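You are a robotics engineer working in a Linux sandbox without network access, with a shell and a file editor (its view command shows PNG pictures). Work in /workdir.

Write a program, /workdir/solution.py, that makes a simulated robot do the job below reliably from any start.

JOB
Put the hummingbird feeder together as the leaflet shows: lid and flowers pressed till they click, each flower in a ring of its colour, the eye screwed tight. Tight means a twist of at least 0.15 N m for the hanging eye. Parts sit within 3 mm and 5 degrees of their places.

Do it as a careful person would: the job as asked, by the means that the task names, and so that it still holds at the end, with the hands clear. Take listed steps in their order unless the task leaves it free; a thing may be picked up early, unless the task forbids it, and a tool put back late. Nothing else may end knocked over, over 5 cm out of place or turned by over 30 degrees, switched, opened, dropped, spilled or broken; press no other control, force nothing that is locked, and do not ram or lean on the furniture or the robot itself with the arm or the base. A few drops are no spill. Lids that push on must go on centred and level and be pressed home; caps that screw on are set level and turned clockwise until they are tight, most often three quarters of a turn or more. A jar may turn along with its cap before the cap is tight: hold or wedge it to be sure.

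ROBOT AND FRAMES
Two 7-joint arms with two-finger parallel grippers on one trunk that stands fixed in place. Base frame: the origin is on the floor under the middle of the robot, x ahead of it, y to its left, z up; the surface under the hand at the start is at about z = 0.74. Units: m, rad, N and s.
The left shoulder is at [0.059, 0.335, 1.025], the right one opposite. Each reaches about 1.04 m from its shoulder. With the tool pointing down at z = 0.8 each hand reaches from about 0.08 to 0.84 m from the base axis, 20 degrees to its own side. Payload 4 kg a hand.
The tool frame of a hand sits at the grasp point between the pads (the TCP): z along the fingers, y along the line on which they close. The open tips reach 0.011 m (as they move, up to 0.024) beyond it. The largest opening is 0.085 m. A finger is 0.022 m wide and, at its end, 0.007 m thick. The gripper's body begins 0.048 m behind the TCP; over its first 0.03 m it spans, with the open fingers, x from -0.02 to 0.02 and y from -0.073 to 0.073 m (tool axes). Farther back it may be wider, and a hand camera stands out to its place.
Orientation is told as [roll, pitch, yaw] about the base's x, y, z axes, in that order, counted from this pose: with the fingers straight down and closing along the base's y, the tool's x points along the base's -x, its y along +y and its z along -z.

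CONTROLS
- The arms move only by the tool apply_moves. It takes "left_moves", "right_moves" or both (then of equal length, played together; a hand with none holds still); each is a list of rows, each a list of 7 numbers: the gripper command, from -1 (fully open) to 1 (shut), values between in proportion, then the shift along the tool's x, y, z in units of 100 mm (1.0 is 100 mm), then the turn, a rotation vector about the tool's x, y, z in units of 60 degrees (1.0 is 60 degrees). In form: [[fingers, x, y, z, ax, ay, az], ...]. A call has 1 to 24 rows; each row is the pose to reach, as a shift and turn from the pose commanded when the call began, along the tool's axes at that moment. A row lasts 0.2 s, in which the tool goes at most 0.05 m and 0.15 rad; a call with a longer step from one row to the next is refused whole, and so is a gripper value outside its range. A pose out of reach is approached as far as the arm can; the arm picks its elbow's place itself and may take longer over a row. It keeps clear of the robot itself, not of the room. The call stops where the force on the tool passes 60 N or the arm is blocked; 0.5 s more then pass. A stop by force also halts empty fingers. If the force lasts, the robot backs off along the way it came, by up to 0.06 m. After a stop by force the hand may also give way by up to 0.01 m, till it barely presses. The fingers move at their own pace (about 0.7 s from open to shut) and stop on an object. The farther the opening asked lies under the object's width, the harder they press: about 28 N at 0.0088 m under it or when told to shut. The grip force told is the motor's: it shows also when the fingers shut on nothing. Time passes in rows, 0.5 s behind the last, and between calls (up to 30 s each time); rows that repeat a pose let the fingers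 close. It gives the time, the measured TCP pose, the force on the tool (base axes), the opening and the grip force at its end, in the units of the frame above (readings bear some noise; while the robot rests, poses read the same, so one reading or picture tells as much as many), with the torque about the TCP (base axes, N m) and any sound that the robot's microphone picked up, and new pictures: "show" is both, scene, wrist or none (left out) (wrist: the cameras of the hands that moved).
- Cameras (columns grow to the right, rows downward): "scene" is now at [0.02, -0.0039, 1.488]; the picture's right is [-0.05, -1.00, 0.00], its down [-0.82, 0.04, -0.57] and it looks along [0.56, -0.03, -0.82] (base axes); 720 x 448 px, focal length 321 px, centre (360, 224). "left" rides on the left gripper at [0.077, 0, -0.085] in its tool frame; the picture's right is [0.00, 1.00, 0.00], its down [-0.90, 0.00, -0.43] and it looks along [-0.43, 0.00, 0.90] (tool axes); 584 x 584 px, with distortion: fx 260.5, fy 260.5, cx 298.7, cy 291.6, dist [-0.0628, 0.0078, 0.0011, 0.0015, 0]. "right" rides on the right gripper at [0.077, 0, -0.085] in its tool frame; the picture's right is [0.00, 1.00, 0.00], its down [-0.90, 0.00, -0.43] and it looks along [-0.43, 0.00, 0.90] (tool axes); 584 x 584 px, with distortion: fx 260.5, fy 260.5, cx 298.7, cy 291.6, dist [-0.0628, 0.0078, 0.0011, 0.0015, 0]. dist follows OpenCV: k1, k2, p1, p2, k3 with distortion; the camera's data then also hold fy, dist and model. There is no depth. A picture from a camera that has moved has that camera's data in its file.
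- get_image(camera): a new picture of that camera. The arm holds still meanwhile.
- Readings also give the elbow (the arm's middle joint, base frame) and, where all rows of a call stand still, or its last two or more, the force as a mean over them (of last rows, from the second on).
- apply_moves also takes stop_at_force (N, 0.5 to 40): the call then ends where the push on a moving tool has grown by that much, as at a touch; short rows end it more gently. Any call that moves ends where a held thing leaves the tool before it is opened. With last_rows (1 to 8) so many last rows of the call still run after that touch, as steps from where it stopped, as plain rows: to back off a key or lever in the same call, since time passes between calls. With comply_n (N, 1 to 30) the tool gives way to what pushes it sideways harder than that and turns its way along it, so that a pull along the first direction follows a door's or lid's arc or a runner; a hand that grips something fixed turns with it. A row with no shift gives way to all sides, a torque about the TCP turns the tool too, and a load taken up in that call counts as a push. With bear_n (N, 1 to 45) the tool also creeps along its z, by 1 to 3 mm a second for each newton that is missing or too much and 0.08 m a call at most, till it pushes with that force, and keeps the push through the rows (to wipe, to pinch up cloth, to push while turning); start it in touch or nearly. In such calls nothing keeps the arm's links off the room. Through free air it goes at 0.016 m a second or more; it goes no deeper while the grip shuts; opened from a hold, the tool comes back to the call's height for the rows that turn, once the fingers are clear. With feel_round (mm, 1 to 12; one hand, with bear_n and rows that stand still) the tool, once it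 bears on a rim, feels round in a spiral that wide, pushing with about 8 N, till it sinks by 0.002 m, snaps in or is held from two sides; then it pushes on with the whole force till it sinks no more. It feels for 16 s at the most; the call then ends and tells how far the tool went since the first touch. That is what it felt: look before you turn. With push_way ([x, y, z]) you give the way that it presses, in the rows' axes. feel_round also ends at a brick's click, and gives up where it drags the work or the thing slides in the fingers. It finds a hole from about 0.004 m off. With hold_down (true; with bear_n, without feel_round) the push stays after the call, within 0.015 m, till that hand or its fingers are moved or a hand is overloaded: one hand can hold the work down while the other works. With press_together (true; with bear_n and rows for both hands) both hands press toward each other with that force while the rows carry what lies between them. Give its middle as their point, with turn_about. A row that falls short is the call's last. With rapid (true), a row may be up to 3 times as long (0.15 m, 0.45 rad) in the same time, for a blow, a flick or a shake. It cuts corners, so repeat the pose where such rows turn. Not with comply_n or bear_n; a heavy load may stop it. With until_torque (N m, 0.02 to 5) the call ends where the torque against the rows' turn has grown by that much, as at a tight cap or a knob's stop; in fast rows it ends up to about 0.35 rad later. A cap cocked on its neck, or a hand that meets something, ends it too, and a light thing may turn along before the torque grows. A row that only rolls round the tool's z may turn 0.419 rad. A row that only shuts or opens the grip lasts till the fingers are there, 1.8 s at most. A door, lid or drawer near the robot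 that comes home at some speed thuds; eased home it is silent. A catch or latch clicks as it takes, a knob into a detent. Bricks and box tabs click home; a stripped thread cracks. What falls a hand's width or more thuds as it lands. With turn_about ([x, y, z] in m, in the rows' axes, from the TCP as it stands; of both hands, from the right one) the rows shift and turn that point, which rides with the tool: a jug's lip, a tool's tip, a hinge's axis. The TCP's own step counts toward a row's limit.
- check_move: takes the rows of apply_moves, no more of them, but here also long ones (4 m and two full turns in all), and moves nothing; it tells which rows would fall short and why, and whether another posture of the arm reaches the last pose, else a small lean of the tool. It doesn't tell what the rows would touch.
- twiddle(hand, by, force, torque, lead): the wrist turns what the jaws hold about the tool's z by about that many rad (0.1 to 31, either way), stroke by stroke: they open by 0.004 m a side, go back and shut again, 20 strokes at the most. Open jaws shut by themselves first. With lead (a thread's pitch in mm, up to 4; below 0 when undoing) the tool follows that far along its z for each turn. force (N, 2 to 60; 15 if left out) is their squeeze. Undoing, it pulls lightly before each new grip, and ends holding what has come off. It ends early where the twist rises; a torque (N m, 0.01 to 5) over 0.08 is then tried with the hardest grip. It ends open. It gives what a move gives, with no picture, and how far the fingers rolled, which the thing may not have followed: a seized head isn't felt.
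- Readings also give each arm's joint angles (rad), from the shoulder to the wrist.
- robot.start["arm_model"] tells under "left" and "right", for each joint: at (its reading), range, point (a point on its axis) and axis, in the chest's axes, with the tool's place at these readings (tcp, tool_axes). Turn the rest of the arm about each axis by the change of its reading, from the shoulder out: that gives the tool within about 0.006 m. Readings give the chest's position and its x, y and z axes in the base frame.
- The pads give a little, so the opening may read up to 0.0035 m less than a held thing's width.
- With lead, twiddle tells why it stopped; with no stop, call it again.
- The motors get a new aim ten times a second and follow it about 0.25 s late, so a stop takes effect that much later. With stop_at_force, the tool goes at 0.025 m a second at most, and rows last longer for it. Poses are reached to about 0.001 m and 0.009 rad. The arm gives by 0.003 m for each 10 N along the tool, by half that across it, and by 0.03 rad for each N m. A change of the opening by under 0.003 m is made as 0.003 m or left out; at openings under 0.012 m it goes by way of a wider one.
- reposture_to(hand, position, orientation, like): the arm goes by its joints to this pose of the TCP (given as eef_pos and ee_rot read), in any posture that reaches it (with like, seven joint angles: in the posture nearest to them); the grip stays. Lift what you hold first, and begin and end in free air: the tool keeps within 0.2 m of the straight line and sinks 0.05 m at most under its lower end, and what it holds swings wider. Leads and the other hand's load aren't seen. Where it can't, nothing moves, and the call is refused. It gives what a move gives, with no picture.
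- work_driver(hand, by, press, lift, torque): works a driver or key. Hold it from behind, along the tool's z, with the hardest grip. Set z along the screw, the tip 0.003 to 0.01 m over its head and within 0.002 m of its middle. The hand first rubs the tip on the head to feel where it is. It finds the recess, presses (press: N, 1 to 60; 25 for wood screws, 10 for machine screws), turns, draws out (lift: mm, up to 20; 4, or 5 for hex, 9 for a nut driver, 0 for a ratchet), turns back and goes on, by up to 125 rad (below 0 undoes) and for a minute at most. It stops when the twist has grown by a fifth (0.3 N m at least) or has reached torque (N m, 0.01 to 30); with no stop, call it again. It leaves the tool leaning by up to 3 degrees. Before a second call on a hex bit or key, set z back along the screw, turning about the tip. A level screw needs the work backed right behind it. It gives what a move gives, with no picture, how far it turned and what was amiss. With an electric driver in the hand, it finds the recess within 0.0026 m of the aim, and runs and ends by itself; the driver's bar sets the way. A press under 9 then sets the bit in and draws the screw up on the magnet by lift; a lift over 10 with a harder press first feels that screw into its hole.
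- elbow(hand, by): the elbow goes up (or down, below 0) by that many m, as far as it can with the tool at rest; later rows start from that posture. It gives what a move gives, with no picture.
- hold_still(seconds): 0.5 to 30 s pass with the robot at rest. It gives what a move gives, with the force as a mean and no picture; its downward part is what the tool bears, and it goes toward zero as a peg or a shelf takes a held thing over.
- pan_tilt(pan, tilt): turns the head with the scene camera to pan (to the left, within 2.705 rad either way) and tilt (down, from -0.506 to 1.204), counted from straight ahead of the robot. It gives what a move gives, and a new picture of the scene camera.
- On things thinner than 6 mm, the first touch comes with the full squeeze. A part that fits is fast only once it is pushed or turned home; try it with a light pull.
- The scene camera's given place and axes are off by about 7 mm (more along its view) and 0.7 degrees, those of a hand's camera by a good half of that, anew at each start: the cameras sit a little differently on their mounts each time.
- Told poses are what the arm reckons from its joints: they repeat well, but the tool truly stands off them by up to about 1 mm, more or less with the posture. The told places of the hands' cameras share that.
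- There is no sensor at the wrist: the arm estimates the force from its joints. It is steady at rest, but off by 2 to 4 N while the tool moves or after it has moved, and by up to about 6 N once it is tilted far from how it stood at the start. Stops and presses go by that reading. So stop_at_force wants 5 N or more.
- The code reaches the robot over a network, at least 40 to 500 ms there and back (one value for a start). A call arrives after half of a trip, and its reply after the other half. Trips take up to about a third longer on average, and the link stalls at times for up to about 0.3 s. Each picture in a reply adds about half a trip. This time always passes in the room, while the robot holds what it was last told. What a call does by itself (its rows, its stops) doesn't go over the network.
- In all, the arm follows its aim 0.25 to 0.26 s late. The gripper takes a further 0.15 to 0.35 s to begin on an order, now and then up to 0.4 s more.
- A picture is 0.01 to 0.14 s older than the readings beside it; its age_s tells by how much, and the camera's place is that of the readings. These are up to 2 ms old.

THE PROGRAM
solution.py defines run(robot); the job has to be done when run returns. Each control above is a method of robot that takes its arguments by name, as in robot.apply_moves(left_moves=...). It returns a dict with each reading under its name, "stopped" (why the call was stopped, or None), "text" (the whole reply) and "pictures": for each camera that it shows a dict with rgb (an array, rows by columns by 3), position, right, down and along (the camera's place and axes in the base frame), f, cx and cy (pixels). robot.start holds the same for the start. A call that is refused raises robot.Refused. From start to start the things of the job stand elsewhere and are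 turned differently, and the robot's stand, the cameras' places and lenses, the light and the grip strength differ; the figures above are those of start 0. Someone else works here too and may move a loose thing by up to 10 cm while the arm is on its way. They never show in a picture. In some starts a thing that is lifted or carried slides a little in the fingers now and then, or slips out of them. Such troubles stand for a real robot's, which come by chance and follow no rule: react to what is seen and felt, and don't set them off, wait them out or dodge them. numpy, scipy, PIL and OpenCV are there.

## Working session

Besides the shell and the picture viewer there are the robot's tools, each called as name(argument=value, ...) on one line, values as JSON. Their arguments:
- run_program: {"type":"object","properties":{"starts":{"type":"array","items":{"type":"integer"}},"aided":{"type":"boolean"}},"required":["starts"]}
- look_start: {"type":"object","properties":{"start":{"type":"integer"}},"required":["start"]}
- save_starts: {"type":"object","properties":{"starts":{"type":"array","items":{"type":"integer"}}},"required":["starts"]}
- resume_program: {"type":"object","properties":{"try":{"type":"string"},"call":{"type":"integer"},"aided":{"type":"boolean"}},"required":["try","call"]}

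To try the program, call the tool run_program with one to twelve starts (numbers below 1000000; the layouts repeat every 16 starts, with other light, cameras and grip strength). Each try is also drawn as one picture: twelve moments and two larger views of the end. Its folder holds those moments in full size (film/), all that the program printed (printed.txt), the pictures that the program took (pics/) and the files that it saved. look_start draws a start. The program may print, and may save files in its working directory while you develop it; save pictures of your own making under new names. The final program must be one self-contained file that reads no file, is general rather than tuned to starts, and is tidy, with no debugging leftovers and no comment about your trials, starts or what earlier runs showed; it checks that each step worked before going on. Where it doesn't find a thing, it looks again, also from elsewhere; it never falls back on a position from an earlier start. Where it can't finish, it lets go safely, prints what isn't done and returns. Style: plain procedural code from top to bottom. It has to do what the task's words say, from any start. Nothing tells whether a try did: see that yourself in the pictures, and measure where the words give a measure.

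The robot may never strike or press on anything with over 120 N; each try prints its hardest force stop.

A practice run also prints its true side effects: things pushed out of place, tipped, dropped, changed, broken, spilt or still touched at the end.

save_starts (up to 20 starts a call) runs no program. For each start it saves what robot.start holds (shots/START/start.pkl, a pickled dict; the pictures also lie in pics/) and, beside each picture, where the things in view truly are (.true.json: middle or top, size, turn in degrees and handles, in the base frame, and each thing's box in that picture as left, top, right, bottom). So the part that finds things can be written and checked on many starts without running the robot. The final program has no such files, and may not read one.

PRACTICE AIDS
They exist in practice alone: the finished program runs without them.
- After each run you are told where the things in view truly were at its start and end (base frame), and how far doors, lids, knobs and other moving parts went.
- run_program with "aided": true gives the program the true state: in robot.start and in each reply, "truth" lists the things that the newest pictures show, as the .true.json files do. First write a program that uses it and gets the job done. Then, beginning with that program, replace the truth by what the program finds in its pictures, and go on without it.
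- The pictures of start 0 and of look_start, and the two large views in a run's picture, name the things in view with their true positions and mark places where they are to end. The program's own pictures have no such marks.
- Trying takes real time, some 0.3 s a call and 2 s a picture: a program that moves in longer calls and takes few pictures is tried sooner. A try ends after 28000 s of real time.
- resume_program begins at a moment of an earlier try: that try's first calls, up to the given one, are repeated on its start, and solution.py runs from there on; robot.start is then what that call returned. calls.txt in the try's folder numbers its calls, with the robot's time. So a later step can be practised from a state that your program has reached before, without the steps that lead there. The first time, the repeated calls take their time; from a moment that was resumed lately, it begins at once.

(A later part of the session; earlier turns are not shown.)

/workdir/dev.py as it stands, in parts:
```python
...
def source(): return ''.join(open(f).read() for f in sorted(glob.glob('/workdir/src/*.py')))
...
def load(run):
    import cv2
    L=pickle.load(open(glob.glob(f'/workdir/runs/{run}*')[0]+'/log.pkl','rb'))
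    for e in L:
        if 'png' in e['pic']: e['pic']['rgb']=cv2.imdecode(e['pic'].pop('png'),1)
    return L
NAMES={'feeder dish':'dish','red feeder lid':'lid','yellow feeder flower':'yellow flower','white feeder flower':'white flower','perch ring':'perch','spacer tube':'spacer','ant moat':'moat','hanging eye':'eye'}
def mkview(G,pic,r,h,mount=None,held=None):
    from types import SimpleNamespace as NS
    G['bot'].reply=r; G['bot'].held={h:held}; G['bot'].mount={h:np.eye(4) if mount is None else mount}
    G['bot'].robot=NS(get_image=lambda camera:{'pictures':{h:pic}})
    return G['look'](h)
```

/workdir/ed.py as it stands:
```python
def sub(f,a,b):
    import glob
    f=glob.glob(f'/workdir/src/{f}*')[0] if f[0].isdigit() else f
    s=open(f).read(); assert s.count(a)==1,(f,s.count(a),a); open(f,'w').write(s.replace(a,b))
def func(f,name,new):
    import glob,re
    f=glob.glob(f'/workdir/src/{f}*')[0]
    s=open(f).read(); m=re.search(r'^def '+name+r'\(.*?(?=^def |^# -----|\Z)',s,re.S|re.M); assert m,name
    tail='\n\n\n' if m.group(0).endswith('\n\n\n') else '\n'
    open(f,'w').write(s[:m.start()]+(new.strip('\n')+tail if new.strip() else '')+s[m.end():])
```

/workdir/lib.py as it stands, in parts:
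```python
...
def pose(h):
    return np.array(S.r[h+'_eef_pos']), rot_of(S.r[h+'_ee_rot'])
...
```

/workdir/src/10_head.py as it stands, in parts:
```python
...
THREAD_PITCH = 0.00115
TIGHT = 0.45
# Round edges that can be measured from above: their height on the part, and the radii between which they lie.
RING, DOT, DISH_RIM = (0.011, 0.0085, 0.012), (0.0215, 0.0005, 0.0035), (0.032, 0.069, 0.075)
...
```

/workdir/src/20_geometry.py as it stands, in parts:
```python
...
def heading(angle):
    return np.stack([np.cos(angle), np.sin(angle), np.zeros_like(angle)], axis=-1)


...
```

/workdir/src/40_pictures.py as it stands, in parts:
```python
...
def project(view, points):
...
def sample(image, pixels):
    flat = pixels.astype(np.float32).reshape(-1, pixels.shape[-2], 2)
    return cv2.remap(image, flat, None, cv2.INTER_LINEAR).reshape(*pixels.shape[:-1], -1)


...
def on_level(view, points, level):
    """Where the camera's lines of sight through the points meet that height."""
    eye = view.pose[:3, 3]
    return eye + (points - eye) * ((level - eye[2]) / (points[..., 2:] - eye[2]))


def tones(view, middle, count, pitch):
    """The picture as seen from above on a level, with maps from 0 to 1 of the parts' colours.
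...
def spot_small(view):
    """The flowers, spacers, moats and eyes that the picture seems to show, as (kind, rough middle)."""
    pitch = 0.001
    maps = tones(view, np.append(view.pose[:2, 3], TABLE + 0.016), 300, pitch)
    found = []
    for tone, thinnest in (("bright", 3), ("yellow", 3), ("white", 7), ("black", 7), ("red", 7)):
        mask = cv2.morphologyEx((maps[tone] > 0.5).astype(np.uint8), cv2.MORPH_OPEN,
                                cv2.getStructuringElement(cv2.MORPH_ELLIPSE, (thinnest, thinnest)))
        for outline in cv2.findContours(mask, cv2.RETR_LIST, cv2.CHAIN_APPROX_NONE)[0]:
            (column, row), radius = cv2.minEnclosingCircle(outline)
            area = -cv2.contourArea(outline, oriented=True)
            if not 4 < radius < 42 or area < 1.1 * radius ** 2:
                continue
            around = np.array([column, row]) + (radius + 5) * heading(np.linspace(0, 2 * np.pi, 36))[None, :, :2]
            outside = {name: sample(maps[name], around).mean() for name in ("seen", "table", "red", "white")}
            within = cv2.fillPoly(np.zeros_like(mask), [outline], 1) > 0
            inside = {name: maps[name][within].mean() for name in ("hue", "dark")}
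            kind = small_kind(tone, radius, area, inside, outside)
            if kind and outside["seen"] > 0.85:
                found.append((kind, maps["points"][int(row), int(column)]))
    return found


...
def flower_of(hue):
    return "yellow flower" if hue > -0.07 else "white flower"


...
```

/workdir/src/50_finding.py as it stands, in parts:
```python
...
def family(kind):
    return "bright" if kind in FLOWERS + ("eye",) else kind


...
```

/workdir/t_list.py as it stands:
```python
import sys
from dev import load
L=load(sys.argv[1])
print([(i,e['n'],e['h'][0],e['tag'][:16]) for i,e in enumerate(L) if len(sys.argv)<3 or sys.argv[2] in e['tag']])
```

View /workdir/pics/a.png

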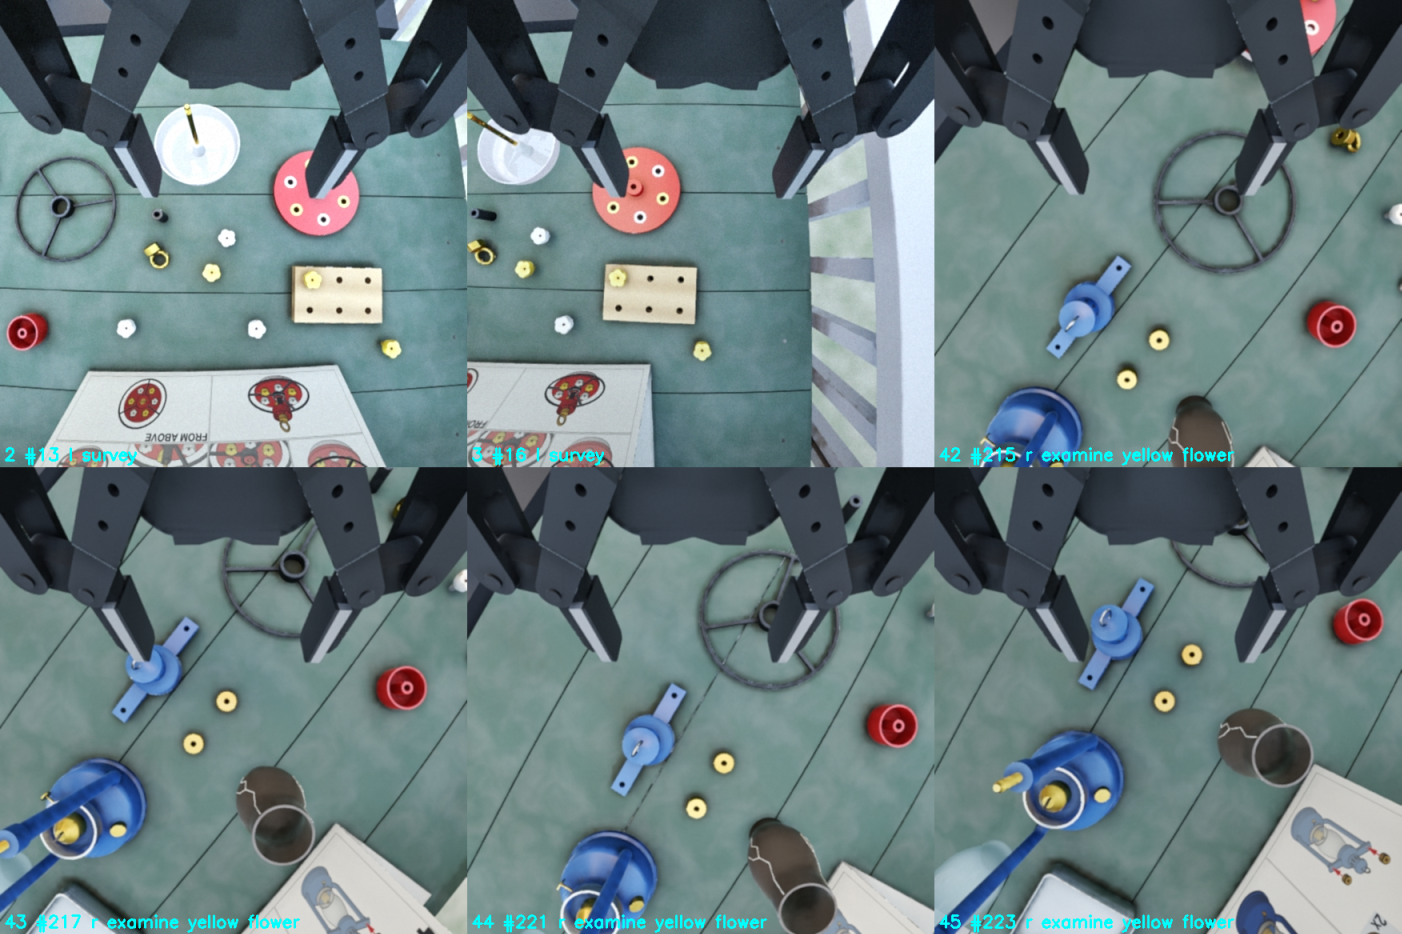

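```bash
cd /workdir; python t_list.py 031_start2 examine | cut -c1-900; cat > t_crop2.py <<'E'
import sys
exec(open('dev.py').read()); exec(source())
G=globals(); ims=[]
for run,idx in eval(sys.argv[1]):
  L=load(run)
  for i in idx:
    e=L[i]; v=mkview(G,e['pic'],e['r'],e['h'],e['mount'])
    for t in e['truth']:
        if eval(sys.argv[2]):
            c=np.array(t['centre']); p=project(v,c); d=norm(c-v.pose[:3,3]); r=0.028/d*260
            if not (r<p[0]<584-r and r<p[1]<584-r): continue
            M=np.array([[-r/100,0,p[0]+r],[0,-r/100,p[1]+r]])
            ims.append(cv2.warpAffine(e['pic']['rgb'],M,(200,200),flags=cv2.INTER_CUBIC|cv2.WARP_INVERSE_MAP)[...,::-1].copy())
            cv2.putText(ims[-1],f"{run[-2:]} {i} t{t['tilt']}",(2,14),0,0.5,(255,255,0),1)
n=7
while len(ims)%n: ims.append(ims[0]*0)
cv2.imwrite('pics/a.png',np.vstack([np.hstack(ims[i:i+n]) for i in range(0,len(ims),n)][:6]))
E
python - <<'E'
from dev import load
L=load('031_start5')
print([(t['name'],t['centre'],t.get('size')) for t in L[43]['truth']])
L=load('031_start2')
for i,e in enumerate(L):
    for t in e['truth'] or []:
        if 'flower' in t['name'] and t['tilt']>20: print(i,e['tag'],t['name'],t['centre'],t['tilt'])
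L=load('031_start6')
for i,e in enumerate(L):
    for t in e['truth'] or []:
        if 'flower' in t['name'] and t['tilt']>20: print(6,i,e['tag'],t['name'],t['centre'],t['tilt'])
E
```

```text
[(14, 55, 'l', 'examine dish'), (15, 57, 'l', 'examine dish'), (16, 61, 'l', 'examine lid'), (17, 63, 'l', 'examine lid'), (30, 135, 'l', 'examine yellow f'), (31, 137, 'l', 'examine yellow f'), (36, 179, 'l', 'examine yellow f'), (37, 181, 'l', 'examine yellow f'), (42, 217, 'l', 'examine yellow f'), (43, 219, 'l', 'examine yellow f'), (48, 260, 'l', 'examine white fl'), (49, 262, 'l', 'examine white fl'), (57, 301, 'l', 'examine white fl'), (58, 303, 'l', 'examine white fl'), (59, 307, 'l', 'examine white fl'), (60, 309, 'l', 'examine white fl'), (66, 349, 'l', 'examine white fl'), (67, 351, 'l', 'examine white fl'), (75, 400, 'l', 'examine white fl'), (76, 402, 'l', 'examine white fl'), (85, 454, 'l', 'examine white fl'), (86, 456, 'l', 'examine white fl'), (87, 462, 'r', 'examine white fl'), (88, 464, 'r', 'examine white fl')]
[('feeder dish', [0.456, 0.044, 0.8], [0.144, 0.144, 0.12]), ('perch ring', [0.559, -0.199, 0.746], [0.197, 0.197, 0.015]), ('spacer tube', [0.577, -0.017, 0.757], [0.018, 0.018, 0.035]), ('ant moat', [0.774, -0.243, 0.752], [0.056, 0.055, 0.024]), ('red feeder lid', [0.456, 0.044, 0.778], [0.152, 0.152, 0.024]), ('yellow feeder flower', [0.481, 0.087, 0.777], [0.026, 0.026, 0.025]), ('white feeder flower', [0.758, 0.143, 0.752], [0.026, 0.026, 0.025]), ('yellow feeder flower', [0.796, 0.368, 0.752], [0.026, 0.026, 0.025]), ('white feeder flower', [0.614, 0.095, 0.752], [0.026, 0.026, 0.025]), ('yellow feeder flower', [0.406, 0.043, 0.777], [0.026, 0.026, 0.025]), ('white feeder flower', [0.76, -0.065, 0.752], [0.026, 0.026, 0.025]), ('hanging eye', [0.645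, -0.021, 0.749], [0.037, 0.026, 0.047]), ('thumb nut', [0.6, -0.4, 0.747], [0.026, 0.026, 0.014]), ('lamp crown', [0.5, -0.425, 0.776], [0.16, 0.067, 0.072]), ('thumb nut', [0.6, -0.47, 0.747], [0.026, 0.026, 0.014]), ('sooty cracked globe', [0.71, -0.46, 0.795], [0.077, 0.077, 0.11])]
51 survey white feeder flower [0.596, 0.073, 0.752] 180
52 survey white feeder flower [0.596, 0.073, 0.752] 180
53 survey white feeder flower [0.596, 0.073, 0.752] 180
54 survey white feeder flower [0.596, 0.073, 0.752] 180
55 survey white feeder flower [0.596, 0.073, 0.752] 180
56 survey white feeder flower [0.596, 0.073, 0.752] 180
57 examine white flower white feeder flower [0.596, 0.073, 0.752] 180
58 examine white flower white feeder flower [0.596, 0.073, 0.752] 180
59 examine white flower white feeder flower [0.596, 0.073, 0.752] 180
60 examine white flower white feeder flower [0.596, 0.073, 0.752] 180
61 again white flower white feeder flower [0.596, 0.073, 0.752] 180
62 aim white flower white feeder flower [0.596, 0.073, 0.752] 180
63 aim white flower white feeder flower [0.596, 0.073, 0.752] 180
64 confirm white flower white feeder flower [0.596, 0.073, 0.752] 180
65 confirm white flower white feeder flower [0.596, 0.073, 0.752] 180
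66 examine white flower white feeder flower [0.596, 0.073, 0.752] 180
67 examine white flower white feeder flower [0.596, 0.073, 0.752] 180
68 again white flower white feeder flower [0.596, 0.073, 0.752] 180
69 survey white feeder flower [0.318, 0.001, 0.752] 180
70 survey white feeder flower [0.318, 0.001, 0.752] 180
71 survey white feeder flower [0.318, 0.001, 0.752] 180
72 survey white feeder flower [0.318, 0.001, 0.752] 180
73 survey white feeder flower [0.318, 0.001, 0.752] 180
74 survey white feeder flower [0.318, 0.001, 0.752] 180
75 examine white flower white feeder flower [0.318, 0.001, 0.752] 180
76 examine white flower white feeder flower [0.318, 0.001, 0.752] 180
77 again white flower white feeder flower [0.318, 0.001, 0.752] 180
78 aim white flower white feeder flower [0.318, 0.001, 0.752] 180
79 survey white feeder flower [0.312, 0.007, 0.752] 180
80 survey white feeder flower [0.312, 0.007, 0.752] 180
81 survey white feeder flower [0.312, 0.007, 0.752] 180
82 survey white feeder flower [0.312, 0.007, 0.752] 180
83 survey white feeder flower [0.312, 0.007, 0.752] 180
84 survey white feeder flower [0.312, 0.007, 0.752] 180
85 examine white flower white feeder flower [0.312, 0.007, 0.752] 180
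86 examine white flower white feeder flower [0.312, 0.007, 0.752] 180
87 examine white flower white feeder flower [0.312, 0.007, 0.752] 180
88 examine white flower white feeder flower [0.312, 0.007, 0.752] 180
89 again white flower white feeder flower [0.312, 0.007, 0.752] 180
90 aim white flower white feeder flower [0.311, 0.007, 0.752] 180
6 71 aim white flower white feeder flower [0.355, 0.212, 0.893] 21
6 72 confirm white flower white feeder flower [0.379, 0.199, 0.785] 58
6 73 confirm white flower white feeder flower [0.379, 0.199, 0.785] 58
6 74 survey white feeder flower [0.379, 0.199, 0.785] 58
6 75 survey white feeder flower [0.379, 0.199, 0.785] 58
6 76 survey white feeder flower [0.379, 0.199, 0.785] 58
6 77 survey white feeder flower [0.379, 0.199, 0.785] 58
6 78 survey white feeder flower [0.379, 0.199, 0.785] 58
6 79 survey white feeder flower [0.379, 0.199, 0.785] 58
6 80 examine white flower white feeder flower [0.379, 0.199, 0.785] 58
6 81 examine white flower white feeder flower [0.379, 0.199, 0.785] 58
6 82 again white flower white feeder flower [0.379, 0.199, 0.785] 58
6 83 aim white flower white feeder flower [0.379, 0.199, 0.785] 58
6 84 survey white feeder flower [0.379, 0.199, 0.785] 58
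6 85 survey white feeder flower [0.379, 0.199, 0.785] 58
6 86 survey white feeder flower [0.379, 0.199, 0.785] 58
6 87 survey white feeder flower [0.379, 0.199, 0.785] 58
6 88 survey white feeder flower [0.379, 0.199, 0.785] 58
6 89 survey white feeder flower [0.379, 0.199, 0.785] 58
6 90 examine white flower white feeder flower [0.379, 0.199, 0.785] 58
6 91 examine white flower white feeder flower [0.379, 0.199, 0.785] 58
6 92 again white flower white feeder flower [0.379, 0.199, 0.785] 58
6 93 aim white flower white feeder flower [0.379, 0.199, 0.785] 58
6 94 aim white flower white feeder flower [0.38, 0.196, 0.783] 44
6 95 aim white flower white feeder flower [0.381, 0.193, 0.783] 49
```

```bash
cd /workdir; python t_crop2.py "[('031_start5',[0,1,42,43,44,45,53,54]),('031_start7',[54,55,60,61]),('031_start2',[53,57,58,59,60,85,86,87,88]),('031_start6',[72,73,79])]" "t['name']=='thumb nut' or ('flower' in t['name'] and t['tilt']>20)"
```

```text
(no output)
```

View /workdir/pics/a.png

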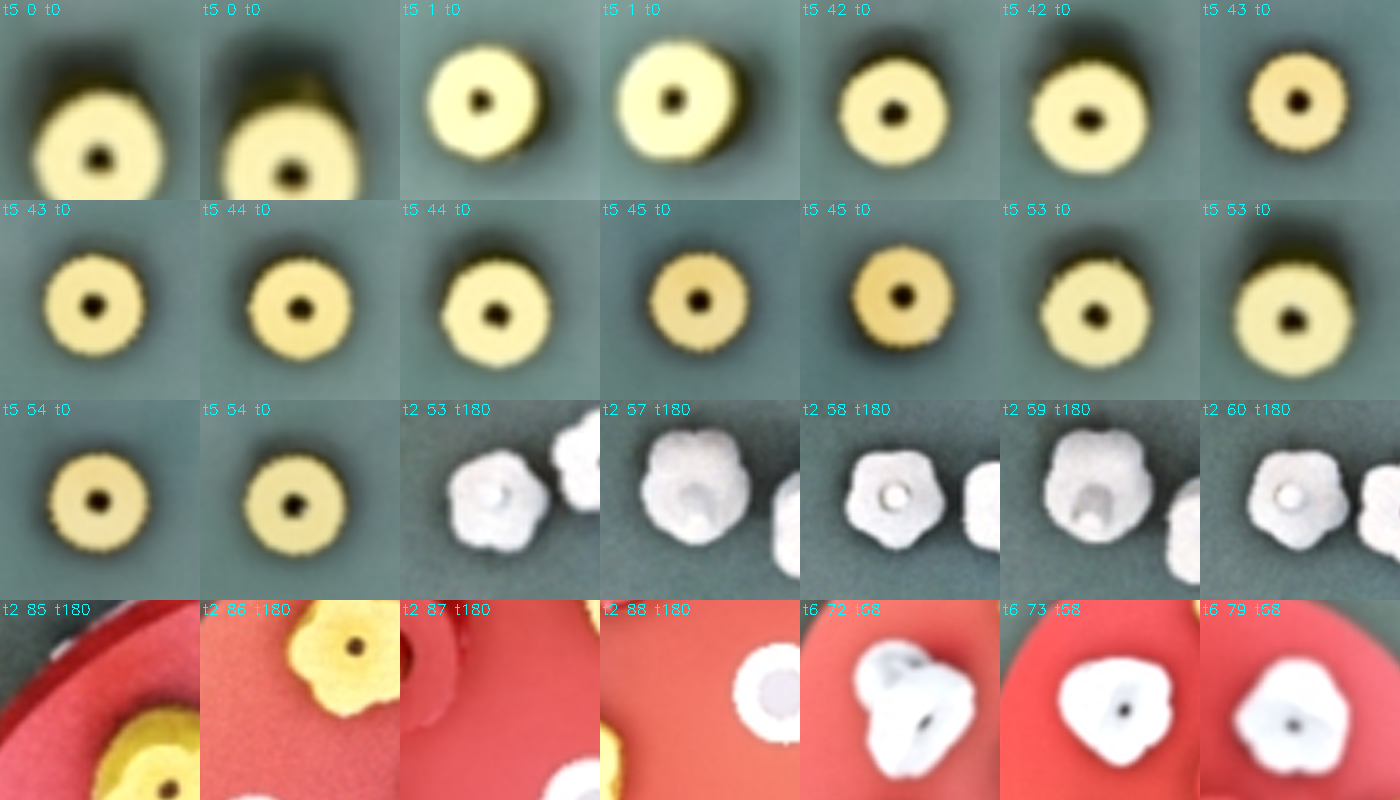

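```bash
cd /workdir; cat > t_nut.py <<'E'
import sys
exec(open('dev.py').read()); exec(source())
G=globals(); R={'nut':[],'fl':[]}
for run in ['031_start%d'%i for i in range(1,9)]:
  L=load(run)
  for i,e in enumerate(L):
    if not e['tag'].startswith(('survey','examine')): continue
    v=mkview(G,e['pic'],e['r'],e['h'],e['mount'])
    for t in e['truth']:
        k='nut' if t['name']=='thumb nut' else 'fl' if 'yellow feeder' in t['name'] else None
        if not k: continue
        c=np.array(t['centre']); off=norm((c-v.pose[:3,3])[:2])
        if off>0.2: continue
        m=tones(v,c+0.007*UP,45,0.001)
        if m['seen'][25:66,25:66].min()<1: continue
        mask=(m['yellow']>0.5).astype(np.uint8)
        cs=[o for o in cv2.findContours(mask,cv2.RETR_EXTERNAL,cv2.CHAIN_APPROX_NONE)[0] if cv2.pointPolygonTest(o,(45,45),False)>0]
        if not cs: continue
        o=cs[0]; (x,y),r=cv2.minEnclosingCircle(o)
        if r>22: continue
        w=cv2.erode(cv2.fillPoly(np.zeros_like(mask),[o],1),np.ones((7,7)))>0
        L_=m['light'][w]; top=np.percentile(L_,75)
        R[k].append((off,v.pose[2,3],(L_<0).sum(),(L_<-0.5).sum(),m['dark'][w].sum(),L_.min(),cv2.contourArea(o)/np.pi/r**2,r))
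for k,a in R.items():
    a=np.array(a)
    for nm,s in (('close top',(a[:,1]<1.05)&(a[:,0]<0.04)),('close other',(a[:,1]<1.05)&(a[:,0]>=0.04)),('survey',a[:,1]>=1.05)):
        print(k,nm,s.sum()); print(np.percentile(a[s][:,2:],[0,5,50,95,100],axis=0).round(2))
E
python t_nut.py
```

```text
nut close top 6
[[30.   18.    1.01 -2.39  0.68 13.29]
 [30.25 18.75  3.43 -2.36  0.73 13.29]
 [32.   21.5  11.33 -2.19  0.91 13.4 ]
 [39.5  28.75 13.59 -1.79  0.92 16.21]
 [40.   29.   13.76 -1.67  0.92 17.11]]
nut close other 22
[[14.    6.    0.21 -2.97  0.8  13.12]
 [19.35 13.25  5.4  -2.57  0.8  13.18]
 [32.   20.5  20.12 -1.98  0.86 14.7 ]
 [40.95 30.8  29.71 -1.46  0.91 15.89]
 [45.   35.   36.18 -0.78  0.92 16.2 ]]
nut survey 14
[[13.    4.    4.7  -2.53  0.8  11.94]
 [21.45  8.55  9.37 -2.49  0.82 12.73]
 [33.5  22.   19.16 -2.24  0.87 14.81]
 [37.35 26.35 24.   -1.01  0.91 15.55]
 [38.   27.   25.54 -0.81  0.91 15.57]]
fl close top 27
[[ 0.    0.    0.   -0.52  0.82 13.42]
 [ 0.    0.    0.   -0.41  0.82 13.6 ]
 [ 2.    0.    0.1  -0.17  0.83 15.68]
 [ 4.    0.    0.6   0.24  0.86 16.09]
 [ 7.    1.    0.88  0.36  0.89 16.31]]
fl close other 131
[[ 0.    0.    0.   -1.01  0.45 13.27]
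 [ 0.    0.    0.   -0.76  0.71 13.66]
 [ 3.    0.    0.1  -0.24  0.82 15.15]
 [ 8.    3.    1.03  0.19  0.86 17.39]
 [13.    4.    1.52  0.4   0.88 21.47]]
fl survey 103
[[ 0.    0.    0.   -0.39  0.59 12.95]
 [ 0.    0.    0.   -0.2   0.77 13.32]
 [ 0.    0.    0.    0.23  0.82 14.62]
 [ 2.9   0.    0.15  0.58  0.86 16.8 ]
 [ 5.    0.    0.85  0.72  0.88 17.81]]
```

```bash
cd /workdir; cat > t_false.py <<'E'
import sys
exec(open('dev.py').read()); exec(source())
G=globals(); ims=[]; from collections import Counter; C=Counter(); miss=Counter(); tot=Counter()
for run in eval(sys.argv[1]):
  L=load(run)
  for i,e in enumerate(L):
    if not e['tag'].startswith(('survey','examine')): continue
    if e['tag'].startswith('examine') and i+1<len(L) and L[i+1]['tag']==e['tag'] and L[i+1]['n']==e['n']+2: continue
    v=mkview(G,e['pic'],e['r'],e['h'],e['mount'])
    T=[(NAMES.get(t['name'],t['name']),np.array(t['centre']),t['tilt']) for t in e['truth']]
    try: S=spot_small(v)
    except Trouble: continue
    lid=[c for n,c,_ in T if n=='lid']
    for n,c,tl in T:
        if n in PARTS and n not in LARGE and c[2]<0.765 and norm((c-v.pose[:3,3])[:2])<0.17:
            p=project(v,c+0.03*heading(ALL_ROUND))
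            if sample(v.image,p[None])[0,:,3].min()<1: continue
            tot[n]+=1
            if not any(family(k)==family(n) and norm((p_-c)[:2])<0.02 for k,p_ in S): miss[n]+=1; print('miss',run,i,n,c,tl)
    for k,p in S:
        if any(family(n)==family(k) and norm((on_level(v,p,c[2])-c)[:2])<0.02 for n,c,_ in T): C['ok '+k]+=1; continue
        if lid and norm((on_level(v,p,lid[0][2])-lid[0])[:2])<0.08: continue
        if any(n=='dish' and norm((on_level(v,p,0.77)-c)[:2])<0.08 for n,c,_ in T): continue
        C['false '+k]+=1
        q=project(v,p); r=0.05/norm(p-v.pose[:3,3])*260
        M=np.array([[-r/60,0,q[0]+r],[0,-r/60,q[1]+r]])
        im=cv2.warpAffine(e['pic']['rgb'],M,(120,120),flags=cv2.INTER_CUBIC|cv2.WARP_INVERSE_MAP)[...,::-1].copy()
        cv2.putText(im,f"{run[-2:]} {i} {k[:3]}",(2,14),0,0.45,(255,255,0),1); ims.append(im)
print(C,miss,tot)
n=12
if len(ims)>96: ims=[ims[int(j)] for j in np.linspace(0,len(ims)-1,96)]
while len(ims)%n: ims.append(ims[0]*0)
cv2.imwrite('pics/a.png',np.vstack([np.hstack(ims[i:i+n]) for i in range(0,len(ims),n)]))
E
time python t_false.py "['031_start%d'%i for i in range(1,9)]"
```

```text
miss 031_start2 86 white flower [0.312 0.007 0.752] 180
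miss 031_start2 88 white flower [0.312 0.007 0.752] 180
Counter({'ok white flower': 614, 'ok yellow flower': 538, 'false spacer': 401, 'ok eye': 212, 'ok spacer': 168, 'false yellow flower': 122, 'ok moat': 74, 'false white flower': 44, 'false eye': 18}) Counter({'white flower': 2}) Counter({'white flower': 129, 'yellow flower': 61, 'eye': 45, 'spacer': 32, 'moat': 31})
real	0m21.218s
user	0m21.386s
sys	0m0.832s
```

View /workdir/pics/a.png

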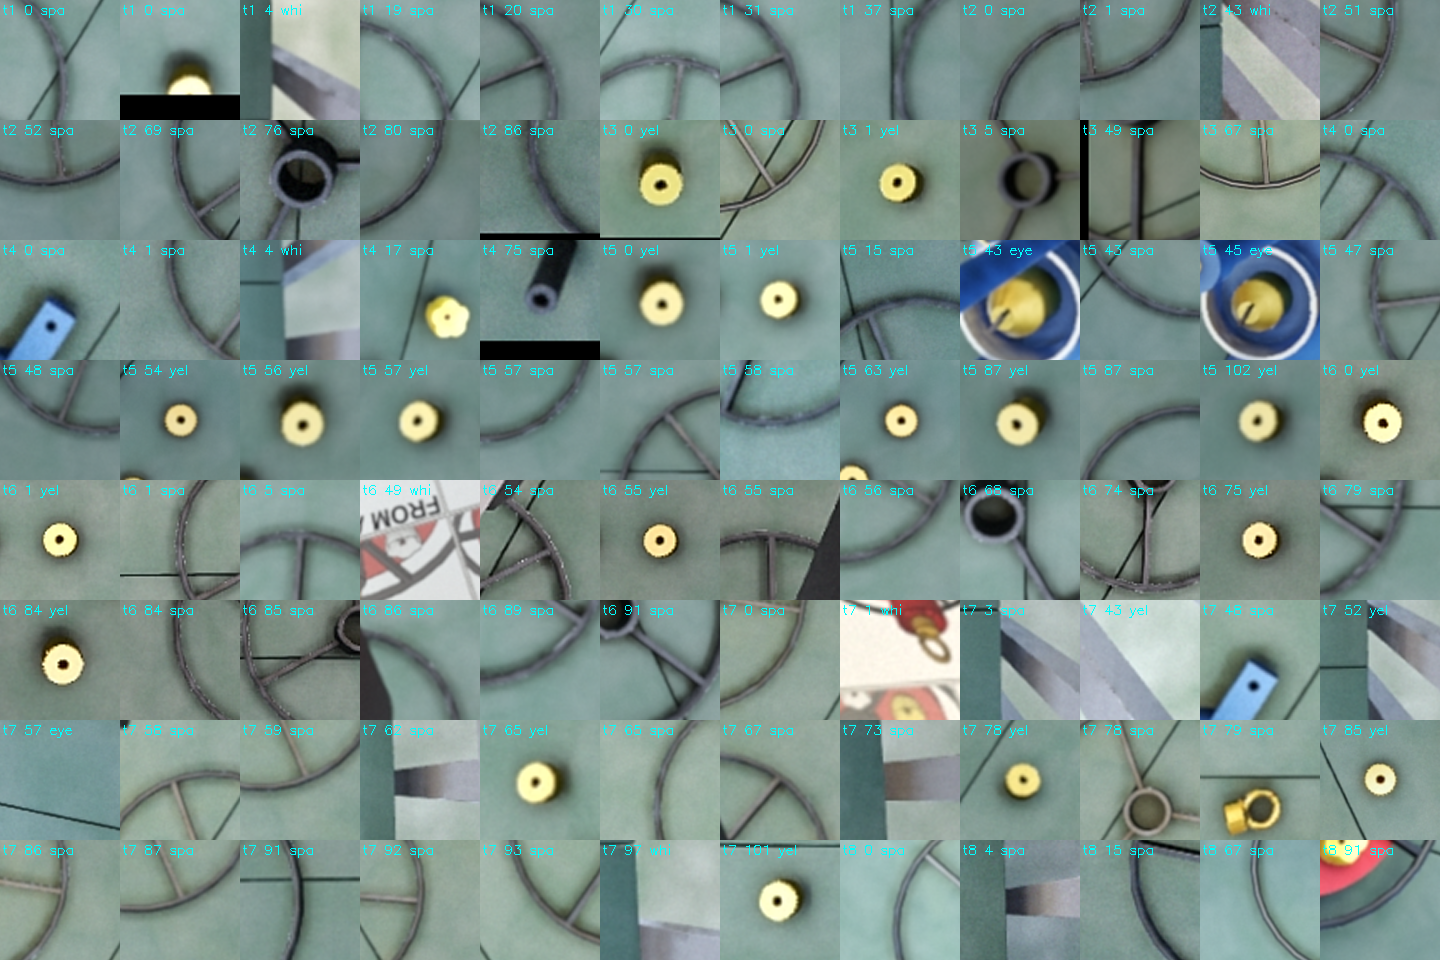

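```bash
cd /workdir; cp -r src src_031; python - <<'E'
from ed import *
sub('40','("white", 7), ("black", 7), ("red", 7)','("white", 7), ("black", 11), ("red", 7)')
sub('40','''            inside = {name: maps[name][within].mean() for name in ("hue", "dark")}
''','''            inside = {name: maps[name][within].mean() for name in ("hue", "dark")}
            inside["hole"] = hole_area(maps, maps["points"][int(row), int(column)])
''')
func('40','small_kind','''
def hole_area(maps, point):
    """How many square mm near the point are as dark as a hole. A flower has only a small dot; a thumb nut, which
    looks much like it, has a bore."""
    return np.sum(maps["light"][norm((maps["points"] - point)[..., :2], axis=2) < 0.008] < -0.5)


def small_kind(tone, radius, area, inside, outside):
    """What a patch of colour may be, from its size in mm and from what lies in it and round it."""
    if tone == "red":
        return "moat" if radius > 24 and outside["table"] > 0.4 else None
    if tone == "black":
        return "spacer" if radius < 27 and area > 150 and outside["table"] > 0.6 else None
    if outside["white"] > 0.4 or area < 330 or inside["hue"] < -0.55:
        return None
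    if radius > 18 and inside["dark"] > 0.1 and inside["hue"] > 0:
        return "eye" if radius < 32 and outside["table"] + outside["red"] > 0.3 else None
    return flower_of(inside["hue"]) if radius < 23 and inside["hole"] < BORE else None
''')
sub('10','''TIGHT = 0.45
''','''TIGHT = 0.35
BORE = 10
''')
E
time python t_false.py "['031_start%d'%i for i in range(1,9)]"
```

```text
miss 031_start1 20 spacer [ 0.705 -0.129  0.757] 0
miss 031_start1 31 spacer [ 0.705 -0.129  0.757] 0
miss 031_start2 52 spacer [ 0.642 -0.112  0.757] 0
miss 031_start2 70 spacer [ 0.642 -0.112  0.757] 0
miss 031_start2 86 white flower [0.312 0.007 0.752] 180
miss 031_start2 88 white flower [0.312 0.007 0.752] 180
miss 031_start3 2 spacer [0.68  0.153 0.757] 0
miss 031_start3 31 spacer [0.68  0.153 0.757] 0
miss 031_start3 49 spacer [0.68  0.153 0.757] 0
miss 031_start3 55 spacer [0.68  0.153 0.757] 0
miss 031_start3 73 spacer [0.68  0.153 0.757] 0
miss 031_start5 93 spacer [ 0.577 -0.017  0.757] 0
miss 031_start6 2 spacer [0.732 0.066 0.757] 0
miss 031_start6 56 spacer [0.732 0.066 0.757] 0
miss 031_start6 76 spacer [0.732 0.066 0.757] 0
miss 031_start6 86 spacer [0.732 0.066 0.757] 0
miss 031_start7 49 spacer [ 0.755 -0.145  0.757] 0
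miss 031_start7 59 spacer [ 0.755 -0.145  0.757] 0
miss 031_start7 68 spacer [ 0.755 -0.145  0.757] 0
miss 031_start7 96 spacer [ 0.755 -0.145  0.757] 0
miss 031_start8 1 spacer [ 0.721 -0.264  0.757] 0
miss 031_start8 79 spacer [ 0.721 -0.264  0.757] 0
Counter({'ok white flower': 614, 'ok yellow flower': 538, 'ok eye': 212, 'ok spacer': 84, 'false spacer': 84, 'ok moat': 74, 'false white flower': 42, 'false yellow flower': 14}) Counter({'spacer': 20, 'white flower': 2}) Counter({'white flower': 129, 'yellow flower': 61, 'eye': 45, 'spacer': 32, 'moat': 31})
real	1m30.522s
user	1m30.727s
sys	0m0.803s
```

View /workdir/pics/a.png

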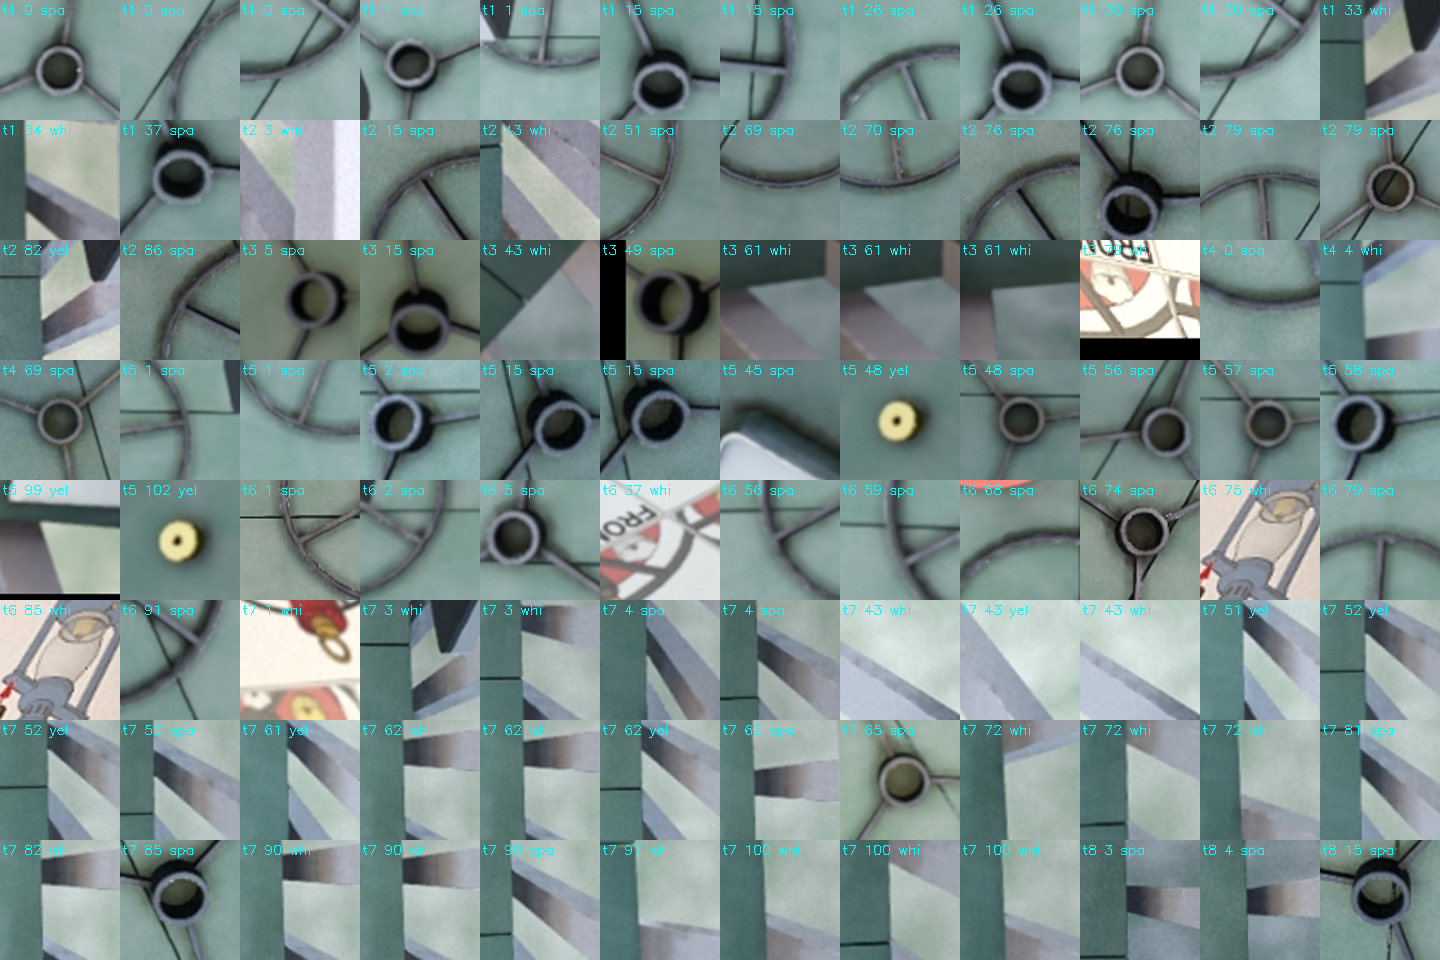

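```bash
cd /workdir; python - <<'E'
from ed import *
sub('40','("black", 11)','("black", 7)')
sub('40','''            inside = {name: maps[name][within].mean() for name in ("hue", "dark")}
            inside["hole"] = hole_area(maps, maps["points"][int(row), int(column)])
''','''            inside = {name: maps[name][within].mean() for name in ("hue", "dark", "light")}
            inside["hole"] = hole_area(maps, column, row)
''')
func('40','hole_area','''
def hole_area(maps, column, row):
    """How many pixels near that one are as dark as a hole. A flower has only a small dot; a thumb nut, which
    looks much like it, has a bore."""
    return np.sum(cv2.getRectSubPix(maps["light"], (13, 13), (column, row)) < -0.5)
''')
E
cat > t_false2.py <<'E'
import sys
exec(open('dev.py').read()); exec(source())
G=globals(); R={True:[],False:[]}
sk=small_kind; rec=[]
def small_kind(tone,radius,area,inside,outside):
    if tone!='black' or radius>27 or outside['table']<0.6 or outside['seen']<=0.85: return None
    rec.append((radius,area,inside['light'],inside['dark'],inside['hue'],outside['table'])); return 'spacer'
for run in ['031_start%d'%i for i in range(1,9)]:
  L=load(run)
  for i,e in enumerate(L):
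    if not e['tag'].startswith(('survey','examine')): continue
    v=mkview(G,e['pic'],e['r'],e['h'],e['mount'])
    T=[(NAMES.get(t['name'],t['name']),np.array(t['centre']),t['tilt']) for t in e['truth']]
    rec.clear(); S=spot_small(v)
    for (k,p),r in zip(S,rec):
        ok=any(n=='spacer' and norm((on_level(v,p,c[2])-c)[:2])<0.025 for n,c,_ in T)
        if any(n=='perch' and norm((on_level(v,p,c[2])-c)[:2])<0.04 for n,c,_ in T): continue
        R[ok].append(r)
for k,a in R.items(): print(k,len(a)); print(np.percentile(a,[0,2,5,25,50,75,95,98,100],axis=0).round(2))
import pickle; pickle.dump(R,open('/tmp/R.pkl','wb'))
E
python t_false2.py
```

```text
True 261
[[  4.55  54.    -2.08   0.84  -0.49   0.62]
 [  4.92  60.5   -1.92   0.93  -0.46   0.68]
 [  5.03  63.    -1.88   0.95  -0.44   0.7 ]
 [  5.52  77.5   -1.75   0.98  -0.39   0.75]
 [  8.86 176.5   -1.64   0.99  -0.25   0.8 ]
 [ 14.53 416.5   -1.52   1.    -0.19   0.88]
 [ 19.96 617.5   -1.25   1.    -0.14   0.99]
 [ 22.57 707.9   -1.17   1.    -0.12   1.  ]
 [ 25.66 779.5   -1.05   1.    -0.08   1.  ]]
False 494
[[  4.    35.    -1.76   0.59  -0.47   0.6 ]
 [  4.    35.86  -1.32   0.83  -0.37   0.62]
 [  4.03  36.    -1.24   0.86  -0.34   0.64]
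 [  4.94  47.12  -0.95   0.92  -0.29   0.75]
 [  6.11  65.5   -0.86   0.95  -0.26   0.82]
 [  8.06  93.    -0.81   0.97  -0.23   0.87]
 [ 12.79 207.02  -0.73   1.    -0.16   0.9 ]
 [ 15.66 385.98  -0.69   1.    -0.12   0.91]
 [ 25.12 952.    -0.51   1.    -0.     0.96]]
```

```bash
cd /workdir; python - <<'E'
from ed import *
sub('40','''radius < 27 and area > 150 and outside''','''radius < 27 and inside["light"] < -1.1 and outside''')
E
cat > t_false3.py <<'E'
import sys
exec(open('dev.py').read()); exec(source().replace('("seen", "table", "red", "white")','("seen", "table", "red", "white","hue","yellow","light","bright")'))
G=globals(); R={'table':[],'rack':[],'false':[]}
sk=small_kind; rec=[]
def small_kind(tone,radius,area,inside,outside):
    k=sk(tone,radius,area,inside,outside)
    if k in FLOWERS and outside['seen']>0.85:
        rec.append((radius,area/np.pi/radius**2,inside['light'],inside['hue'],outside['table'],outside['hue'],outside['bright'],outside['light'],inside['light']-outside['light'])); return k
for run in ['031_start%d'%i for i in range(1,9)]:
  L=load(run)
  for i,e in enumerate(L):
    if not e['tag'].startswith(('survey','examine')): continue
    v=mkview(G,e['pic'],e['r'],e['h'],e['mount'])
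    T=[(NAMES.get(t['name'],t['name']),np.array(t['centre']),t['tilt']) for t in e['truth']]
    rec.clear(); S=spot_small(v)
    for (k,p),r in zip(S,rec):
        if any(n in('lid','dish') and norm((on_level(v,p,0.78)-c)[:2])<0.085 for n,c,_ in T): continue
        ok=[c for n,c,_ in T if (n in FLOWERS or n=='eye' or n=='thumb nut') and norm((on_level(v,p,c[2])-c)[:2])<0.025]
        R['false' if not ok else 'rack' if ok[0][2]>0.755 else 'table'].append(r)
for k,a in R.items(): print(k,len(a)); print(np.percentile(a,[0,2,5,25,50,75,95,98,100],axis=0).round(2))
E
python t_false3.py
```

```text
table 1157
[[13.75  0.59  0.7  -0.37  0.64 -0.24  0.   -0.47  0.93]
 [14.7   0.67  1.03 -0.34  0.72 -0.1   0.   -0.32  1.18]
 [14.9   0.7   1.11 -0.32  0.81 -0.08  0.   -0.28  1.28]
 [15.56  0.79  1.35 -0.28  0.97 -0.05  0.   -0.22  1.53]
 [16.31  0.82  1.55 -0.25  1.   -0.03  0.   -0.18  1.74]
 [17.31  0.84  1.7   0.61  1.   -0.01  0.   -0.15  1.89]
 [19.83  0.86  1.89  0.85  1.    0.03  0.01 -0.11  2.09]
 [20.52  0.87  1.93  0.91  1.    0.04  0.03 -0.08  2.16]
 [22.8   0.89  2.03  1.1   1.    0.06  0.2  -0.01  2.28]]
rack 9
[[16.73  0.77  1.23  0.72  0.   -0.    0.69  0.7   0.34]
 [16.75  0.77  1.24  0.72  0.   -0.    0.69  0.71  0.37]
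 [16.77  0.77  1.27  0.72  0.   -0.    0.69  0.71  0.42]
 [17.17  0.79  1.4   0.74  0.    0.    0.8   0.83  0.61]
 [17.74  0.81  1.63  0.81  0.    0.02  0.86  0.97  0.62]
 [18.87  0.83  1.7   0.85  0.    0.03  0.93  1.08  0.67]
 [19.01  0.85  1.75  0.87  0.06  0.06  0.99  1.11  0.68]
 [19.03  0.86  1.76  0.88  0.08  0.07  0.99  1.12  0.68]
 [19.04  0.87  1.76  0.88  0.1   0.08  0.99  1.12  0.68]]
false 60
[[12.95  0.37 -0.01 -0.37  0.   -0.36  0.02 -0.59  0.12]
 [13.34  0.38  0.1  -0.33  0.   -0.33  0.02 -0.55  0.37]
 [14.06  0.39  0.61 -0.27  0.   -0.32  0.03 -0.33  0.4 ]
 [16.23  0.44  0.65 -0.12  0.21 -0.2   0.06 -0.22  0.5 ]
 [17.85  0.49  0.67 -0.1   0.5  -0.14  0.09  0.08  0.64]
 [20.67  0.54  0.88 -0.08  0.64 -0.1   0.22  0.24  0.88]
 [22.7   0.69  1.35  0.    0.79 -0.04  0.51  0.64  0.98]
 [22.75  0.72  1.61  0.19  0.86 -0.02  0.58  0.66  1.03]
 [22.94  0.73  1.66  0.21  0.89 -0.02  0.63  1.19  1.08]]
```

```bash
cd /workdir; python - <<'E'
from ed import *
sub('40','for name in ("seen", "table", "red", "white")}','for name in ("seen", "table", "red", "white", "light")}')
sub('40','''    return flower_of(inside["hue"]) if radius < 23 and inside["hole"] < BORE else None
''','''    distinct = inside["hue"] > 0.4 or inside["light"] - outside["light"] > 1.05 or area > 2.25 * radius ** 2
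    return flower_of(inside["hue"]) if distinct and radius < 23 and inside["hole"] < BORE else None
''')
E
time python t_false.py "['031_start%d'%i for i in range(1,9)]"; python - <<'E'
from dev import load
L=load('031_start4')
last=None
for i,e in enumerate(L):
    for t in e['truth'] or []:
        if t['name']=='feeder dish' and (last is None or abs(t['centre'][0]-last[0])+abs(t['centre'][1]-last[1])>0.01): last=t['centre']; print(i,e['n'],e['tag'],t['centre'],t['yaw'])
E
grep -v "match " runs/031_start4/printed.txt | head -30 | cut -c1-200
```

```text
miss 031_start2 86 white flower [0.312 0.007 0.752] 180
miss 031_start2 88 white flower [0.312 0.007 0.752] 180
Counter({'ok white flower': 614, 'ok yellow flower': 538, 'ok eye': 212, 'ok spacer': 166, 'ok moat': 74, 'false spacer': 59, 'false yellow flower': 10, 'false white flower': 2}) Counter({'white flower': 2}) Counter({'white flower': 129, 'yellow flower': 61, 'eye': 45, 'spacer': 32, 'moat': 31})
0 5 survey [0.5, -0.03, 0.8] 115.0
15 57 examine dish [0.533, 0.048, 0.8] 116.0
== #0 t=0 lid
  survey [('dish', 0.49, -0.03), ('lid', 0.4, 0.24), ('perch', 0.56, -0.29), ('spacer', 0.49, -0.45), ('eye', 0.68, -0.1), ('white flower', 0.78, -0.08), ('spacer', 0.77, -0.41), ('moat', 0.77, -0.17)
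  mount left [ 1.4 -2.9 -9.7] [3.5 1.5 2.6]
   dish at [0.5323 0.0474 0.8   ] tilt 0 turn 0.0 | err [-0.7 -0.6  0. ] true tilt 0 yaw 116.0
  examine True dish at [0.5323 0.0474 0.8   ] tilt 0 turn 0.0 | err [-0.7 -0.6  0. ] true tilt 0 yaw 116.0
  examine True lid at [0.4081 0.2434 0.7524] tilt 0 turn 10.0 | err [ 0.1 -0.6  0.4] true tilt 0 yaw -110.0
  pick left b-110 l38
  again lid at [0.4075 0.2434 0.7524] tilt 0 turn 10.0 | err [-0.5 -0.6  0.4] true tilt 0 yaw -110.0
  width 0.0279
      REFUSED reposture_to it found no way there; nothing moved {'position': [0.38, -0.13, 1.0], 'like': [0.96, 0.69, -0.66, 1.37, 1.06, 1.5, -2.05]} [-0.817, 0.555, -0.855, 1.716, -0.232, 1.293, 2.00
  held lid at [ 0.5092 -0.1813  0.8929] tilt 0 turn 135.0 | err [-0.8 -1.3 -0.1] true tilt 0 yaw 15.0 moved [-2.4 -1.2  0. ]
   dish at [0.5326 0.0473 0.8   ] tilt 0 turn 0.0 | err [-0.4 -0.7  0. ] true tilt 0 yaw 116.0
  aim left b14 l38 dish at [0.5323 0.0474 0.8   ] tilt 0 turn 0.0 | err [-0.7 -0.6  0. ] true tilt 0 yaw 116.0
  thread above 0.8
    #91 241.1 apply l p [0.5253, 0.0459, 0.8013] F [-1.3, 4.7, 24.5] w 0.0279 22.8 {'stop_at_force': 20}  {'heard': 'snap'}
The lid is in place.
== #100 t=264 yellow flower
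  mount right [-3.7 -1.4  9. ] [-1.8 -4.4  6.5]
  examine True yellow flower at [ 0.7186 -0.0276  0.7525] tilt 0 turn 0.0 | err [ 0.6 -0.6  0.5] true tilt 0 yaw -91.0
  pick right b-15 l38
  again yellow flower at [ 0.7183 -0.0274  0.7525] tilt 0 turn 0.0 | err [ 0.3 -0.4  0.5] true tilt 0 yaw -91.0
  width 0.0255
  held yellow flower at [ 0.5335 -0.0587  0.8923] tilt 0 turn 105.0 | err [ 0.5 -0.7  0.3] true tilt 0 yaw 13.0 moved [ 0.4 -0.8  0. ]
  aim right b89 l38 lid at [0.534  0.0492 0.778 ] tilt 0 turn 14.7 | err [1.  0.2 0. ] true tilt 0 yaw 15.0
    #159 402.4 apply r p [0.5205, -0.0091, 0.8052] F [-0.4, 1.9, 1.1] w 0.0255 22.9 {'stop_at_force': 7} stopped in row 6 (right hand): FORCE 
  thread above 0.9
    #160 404.1 apply r p [0.5198, -0.0091, 0.8035] F [-0.8, 1.8, -0.9] w 0.0255 22.7 {'stop_at_force': 18} stopped in row 4 (right hand): FORCE {'heard': 'snap'}
    #161 405.8 apply r p [0.5212, -0.0093, 0.8034] F [-1.0, 0.4, 0.3] w 0.0255 23.0 {'stop_at_force': 18} stopped in row 4 (right hand): FORCE 
     round 2 yellow flower at [0.5219 0.001  0.7776] tilt 0 turn 105.0 | err [ 0.9 -0.   0.6] true tilt 0 yaw 13.0
The yellow flower is in place.
real	0m20.533s
user	0m20.856s
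sys	0m0.654s
```

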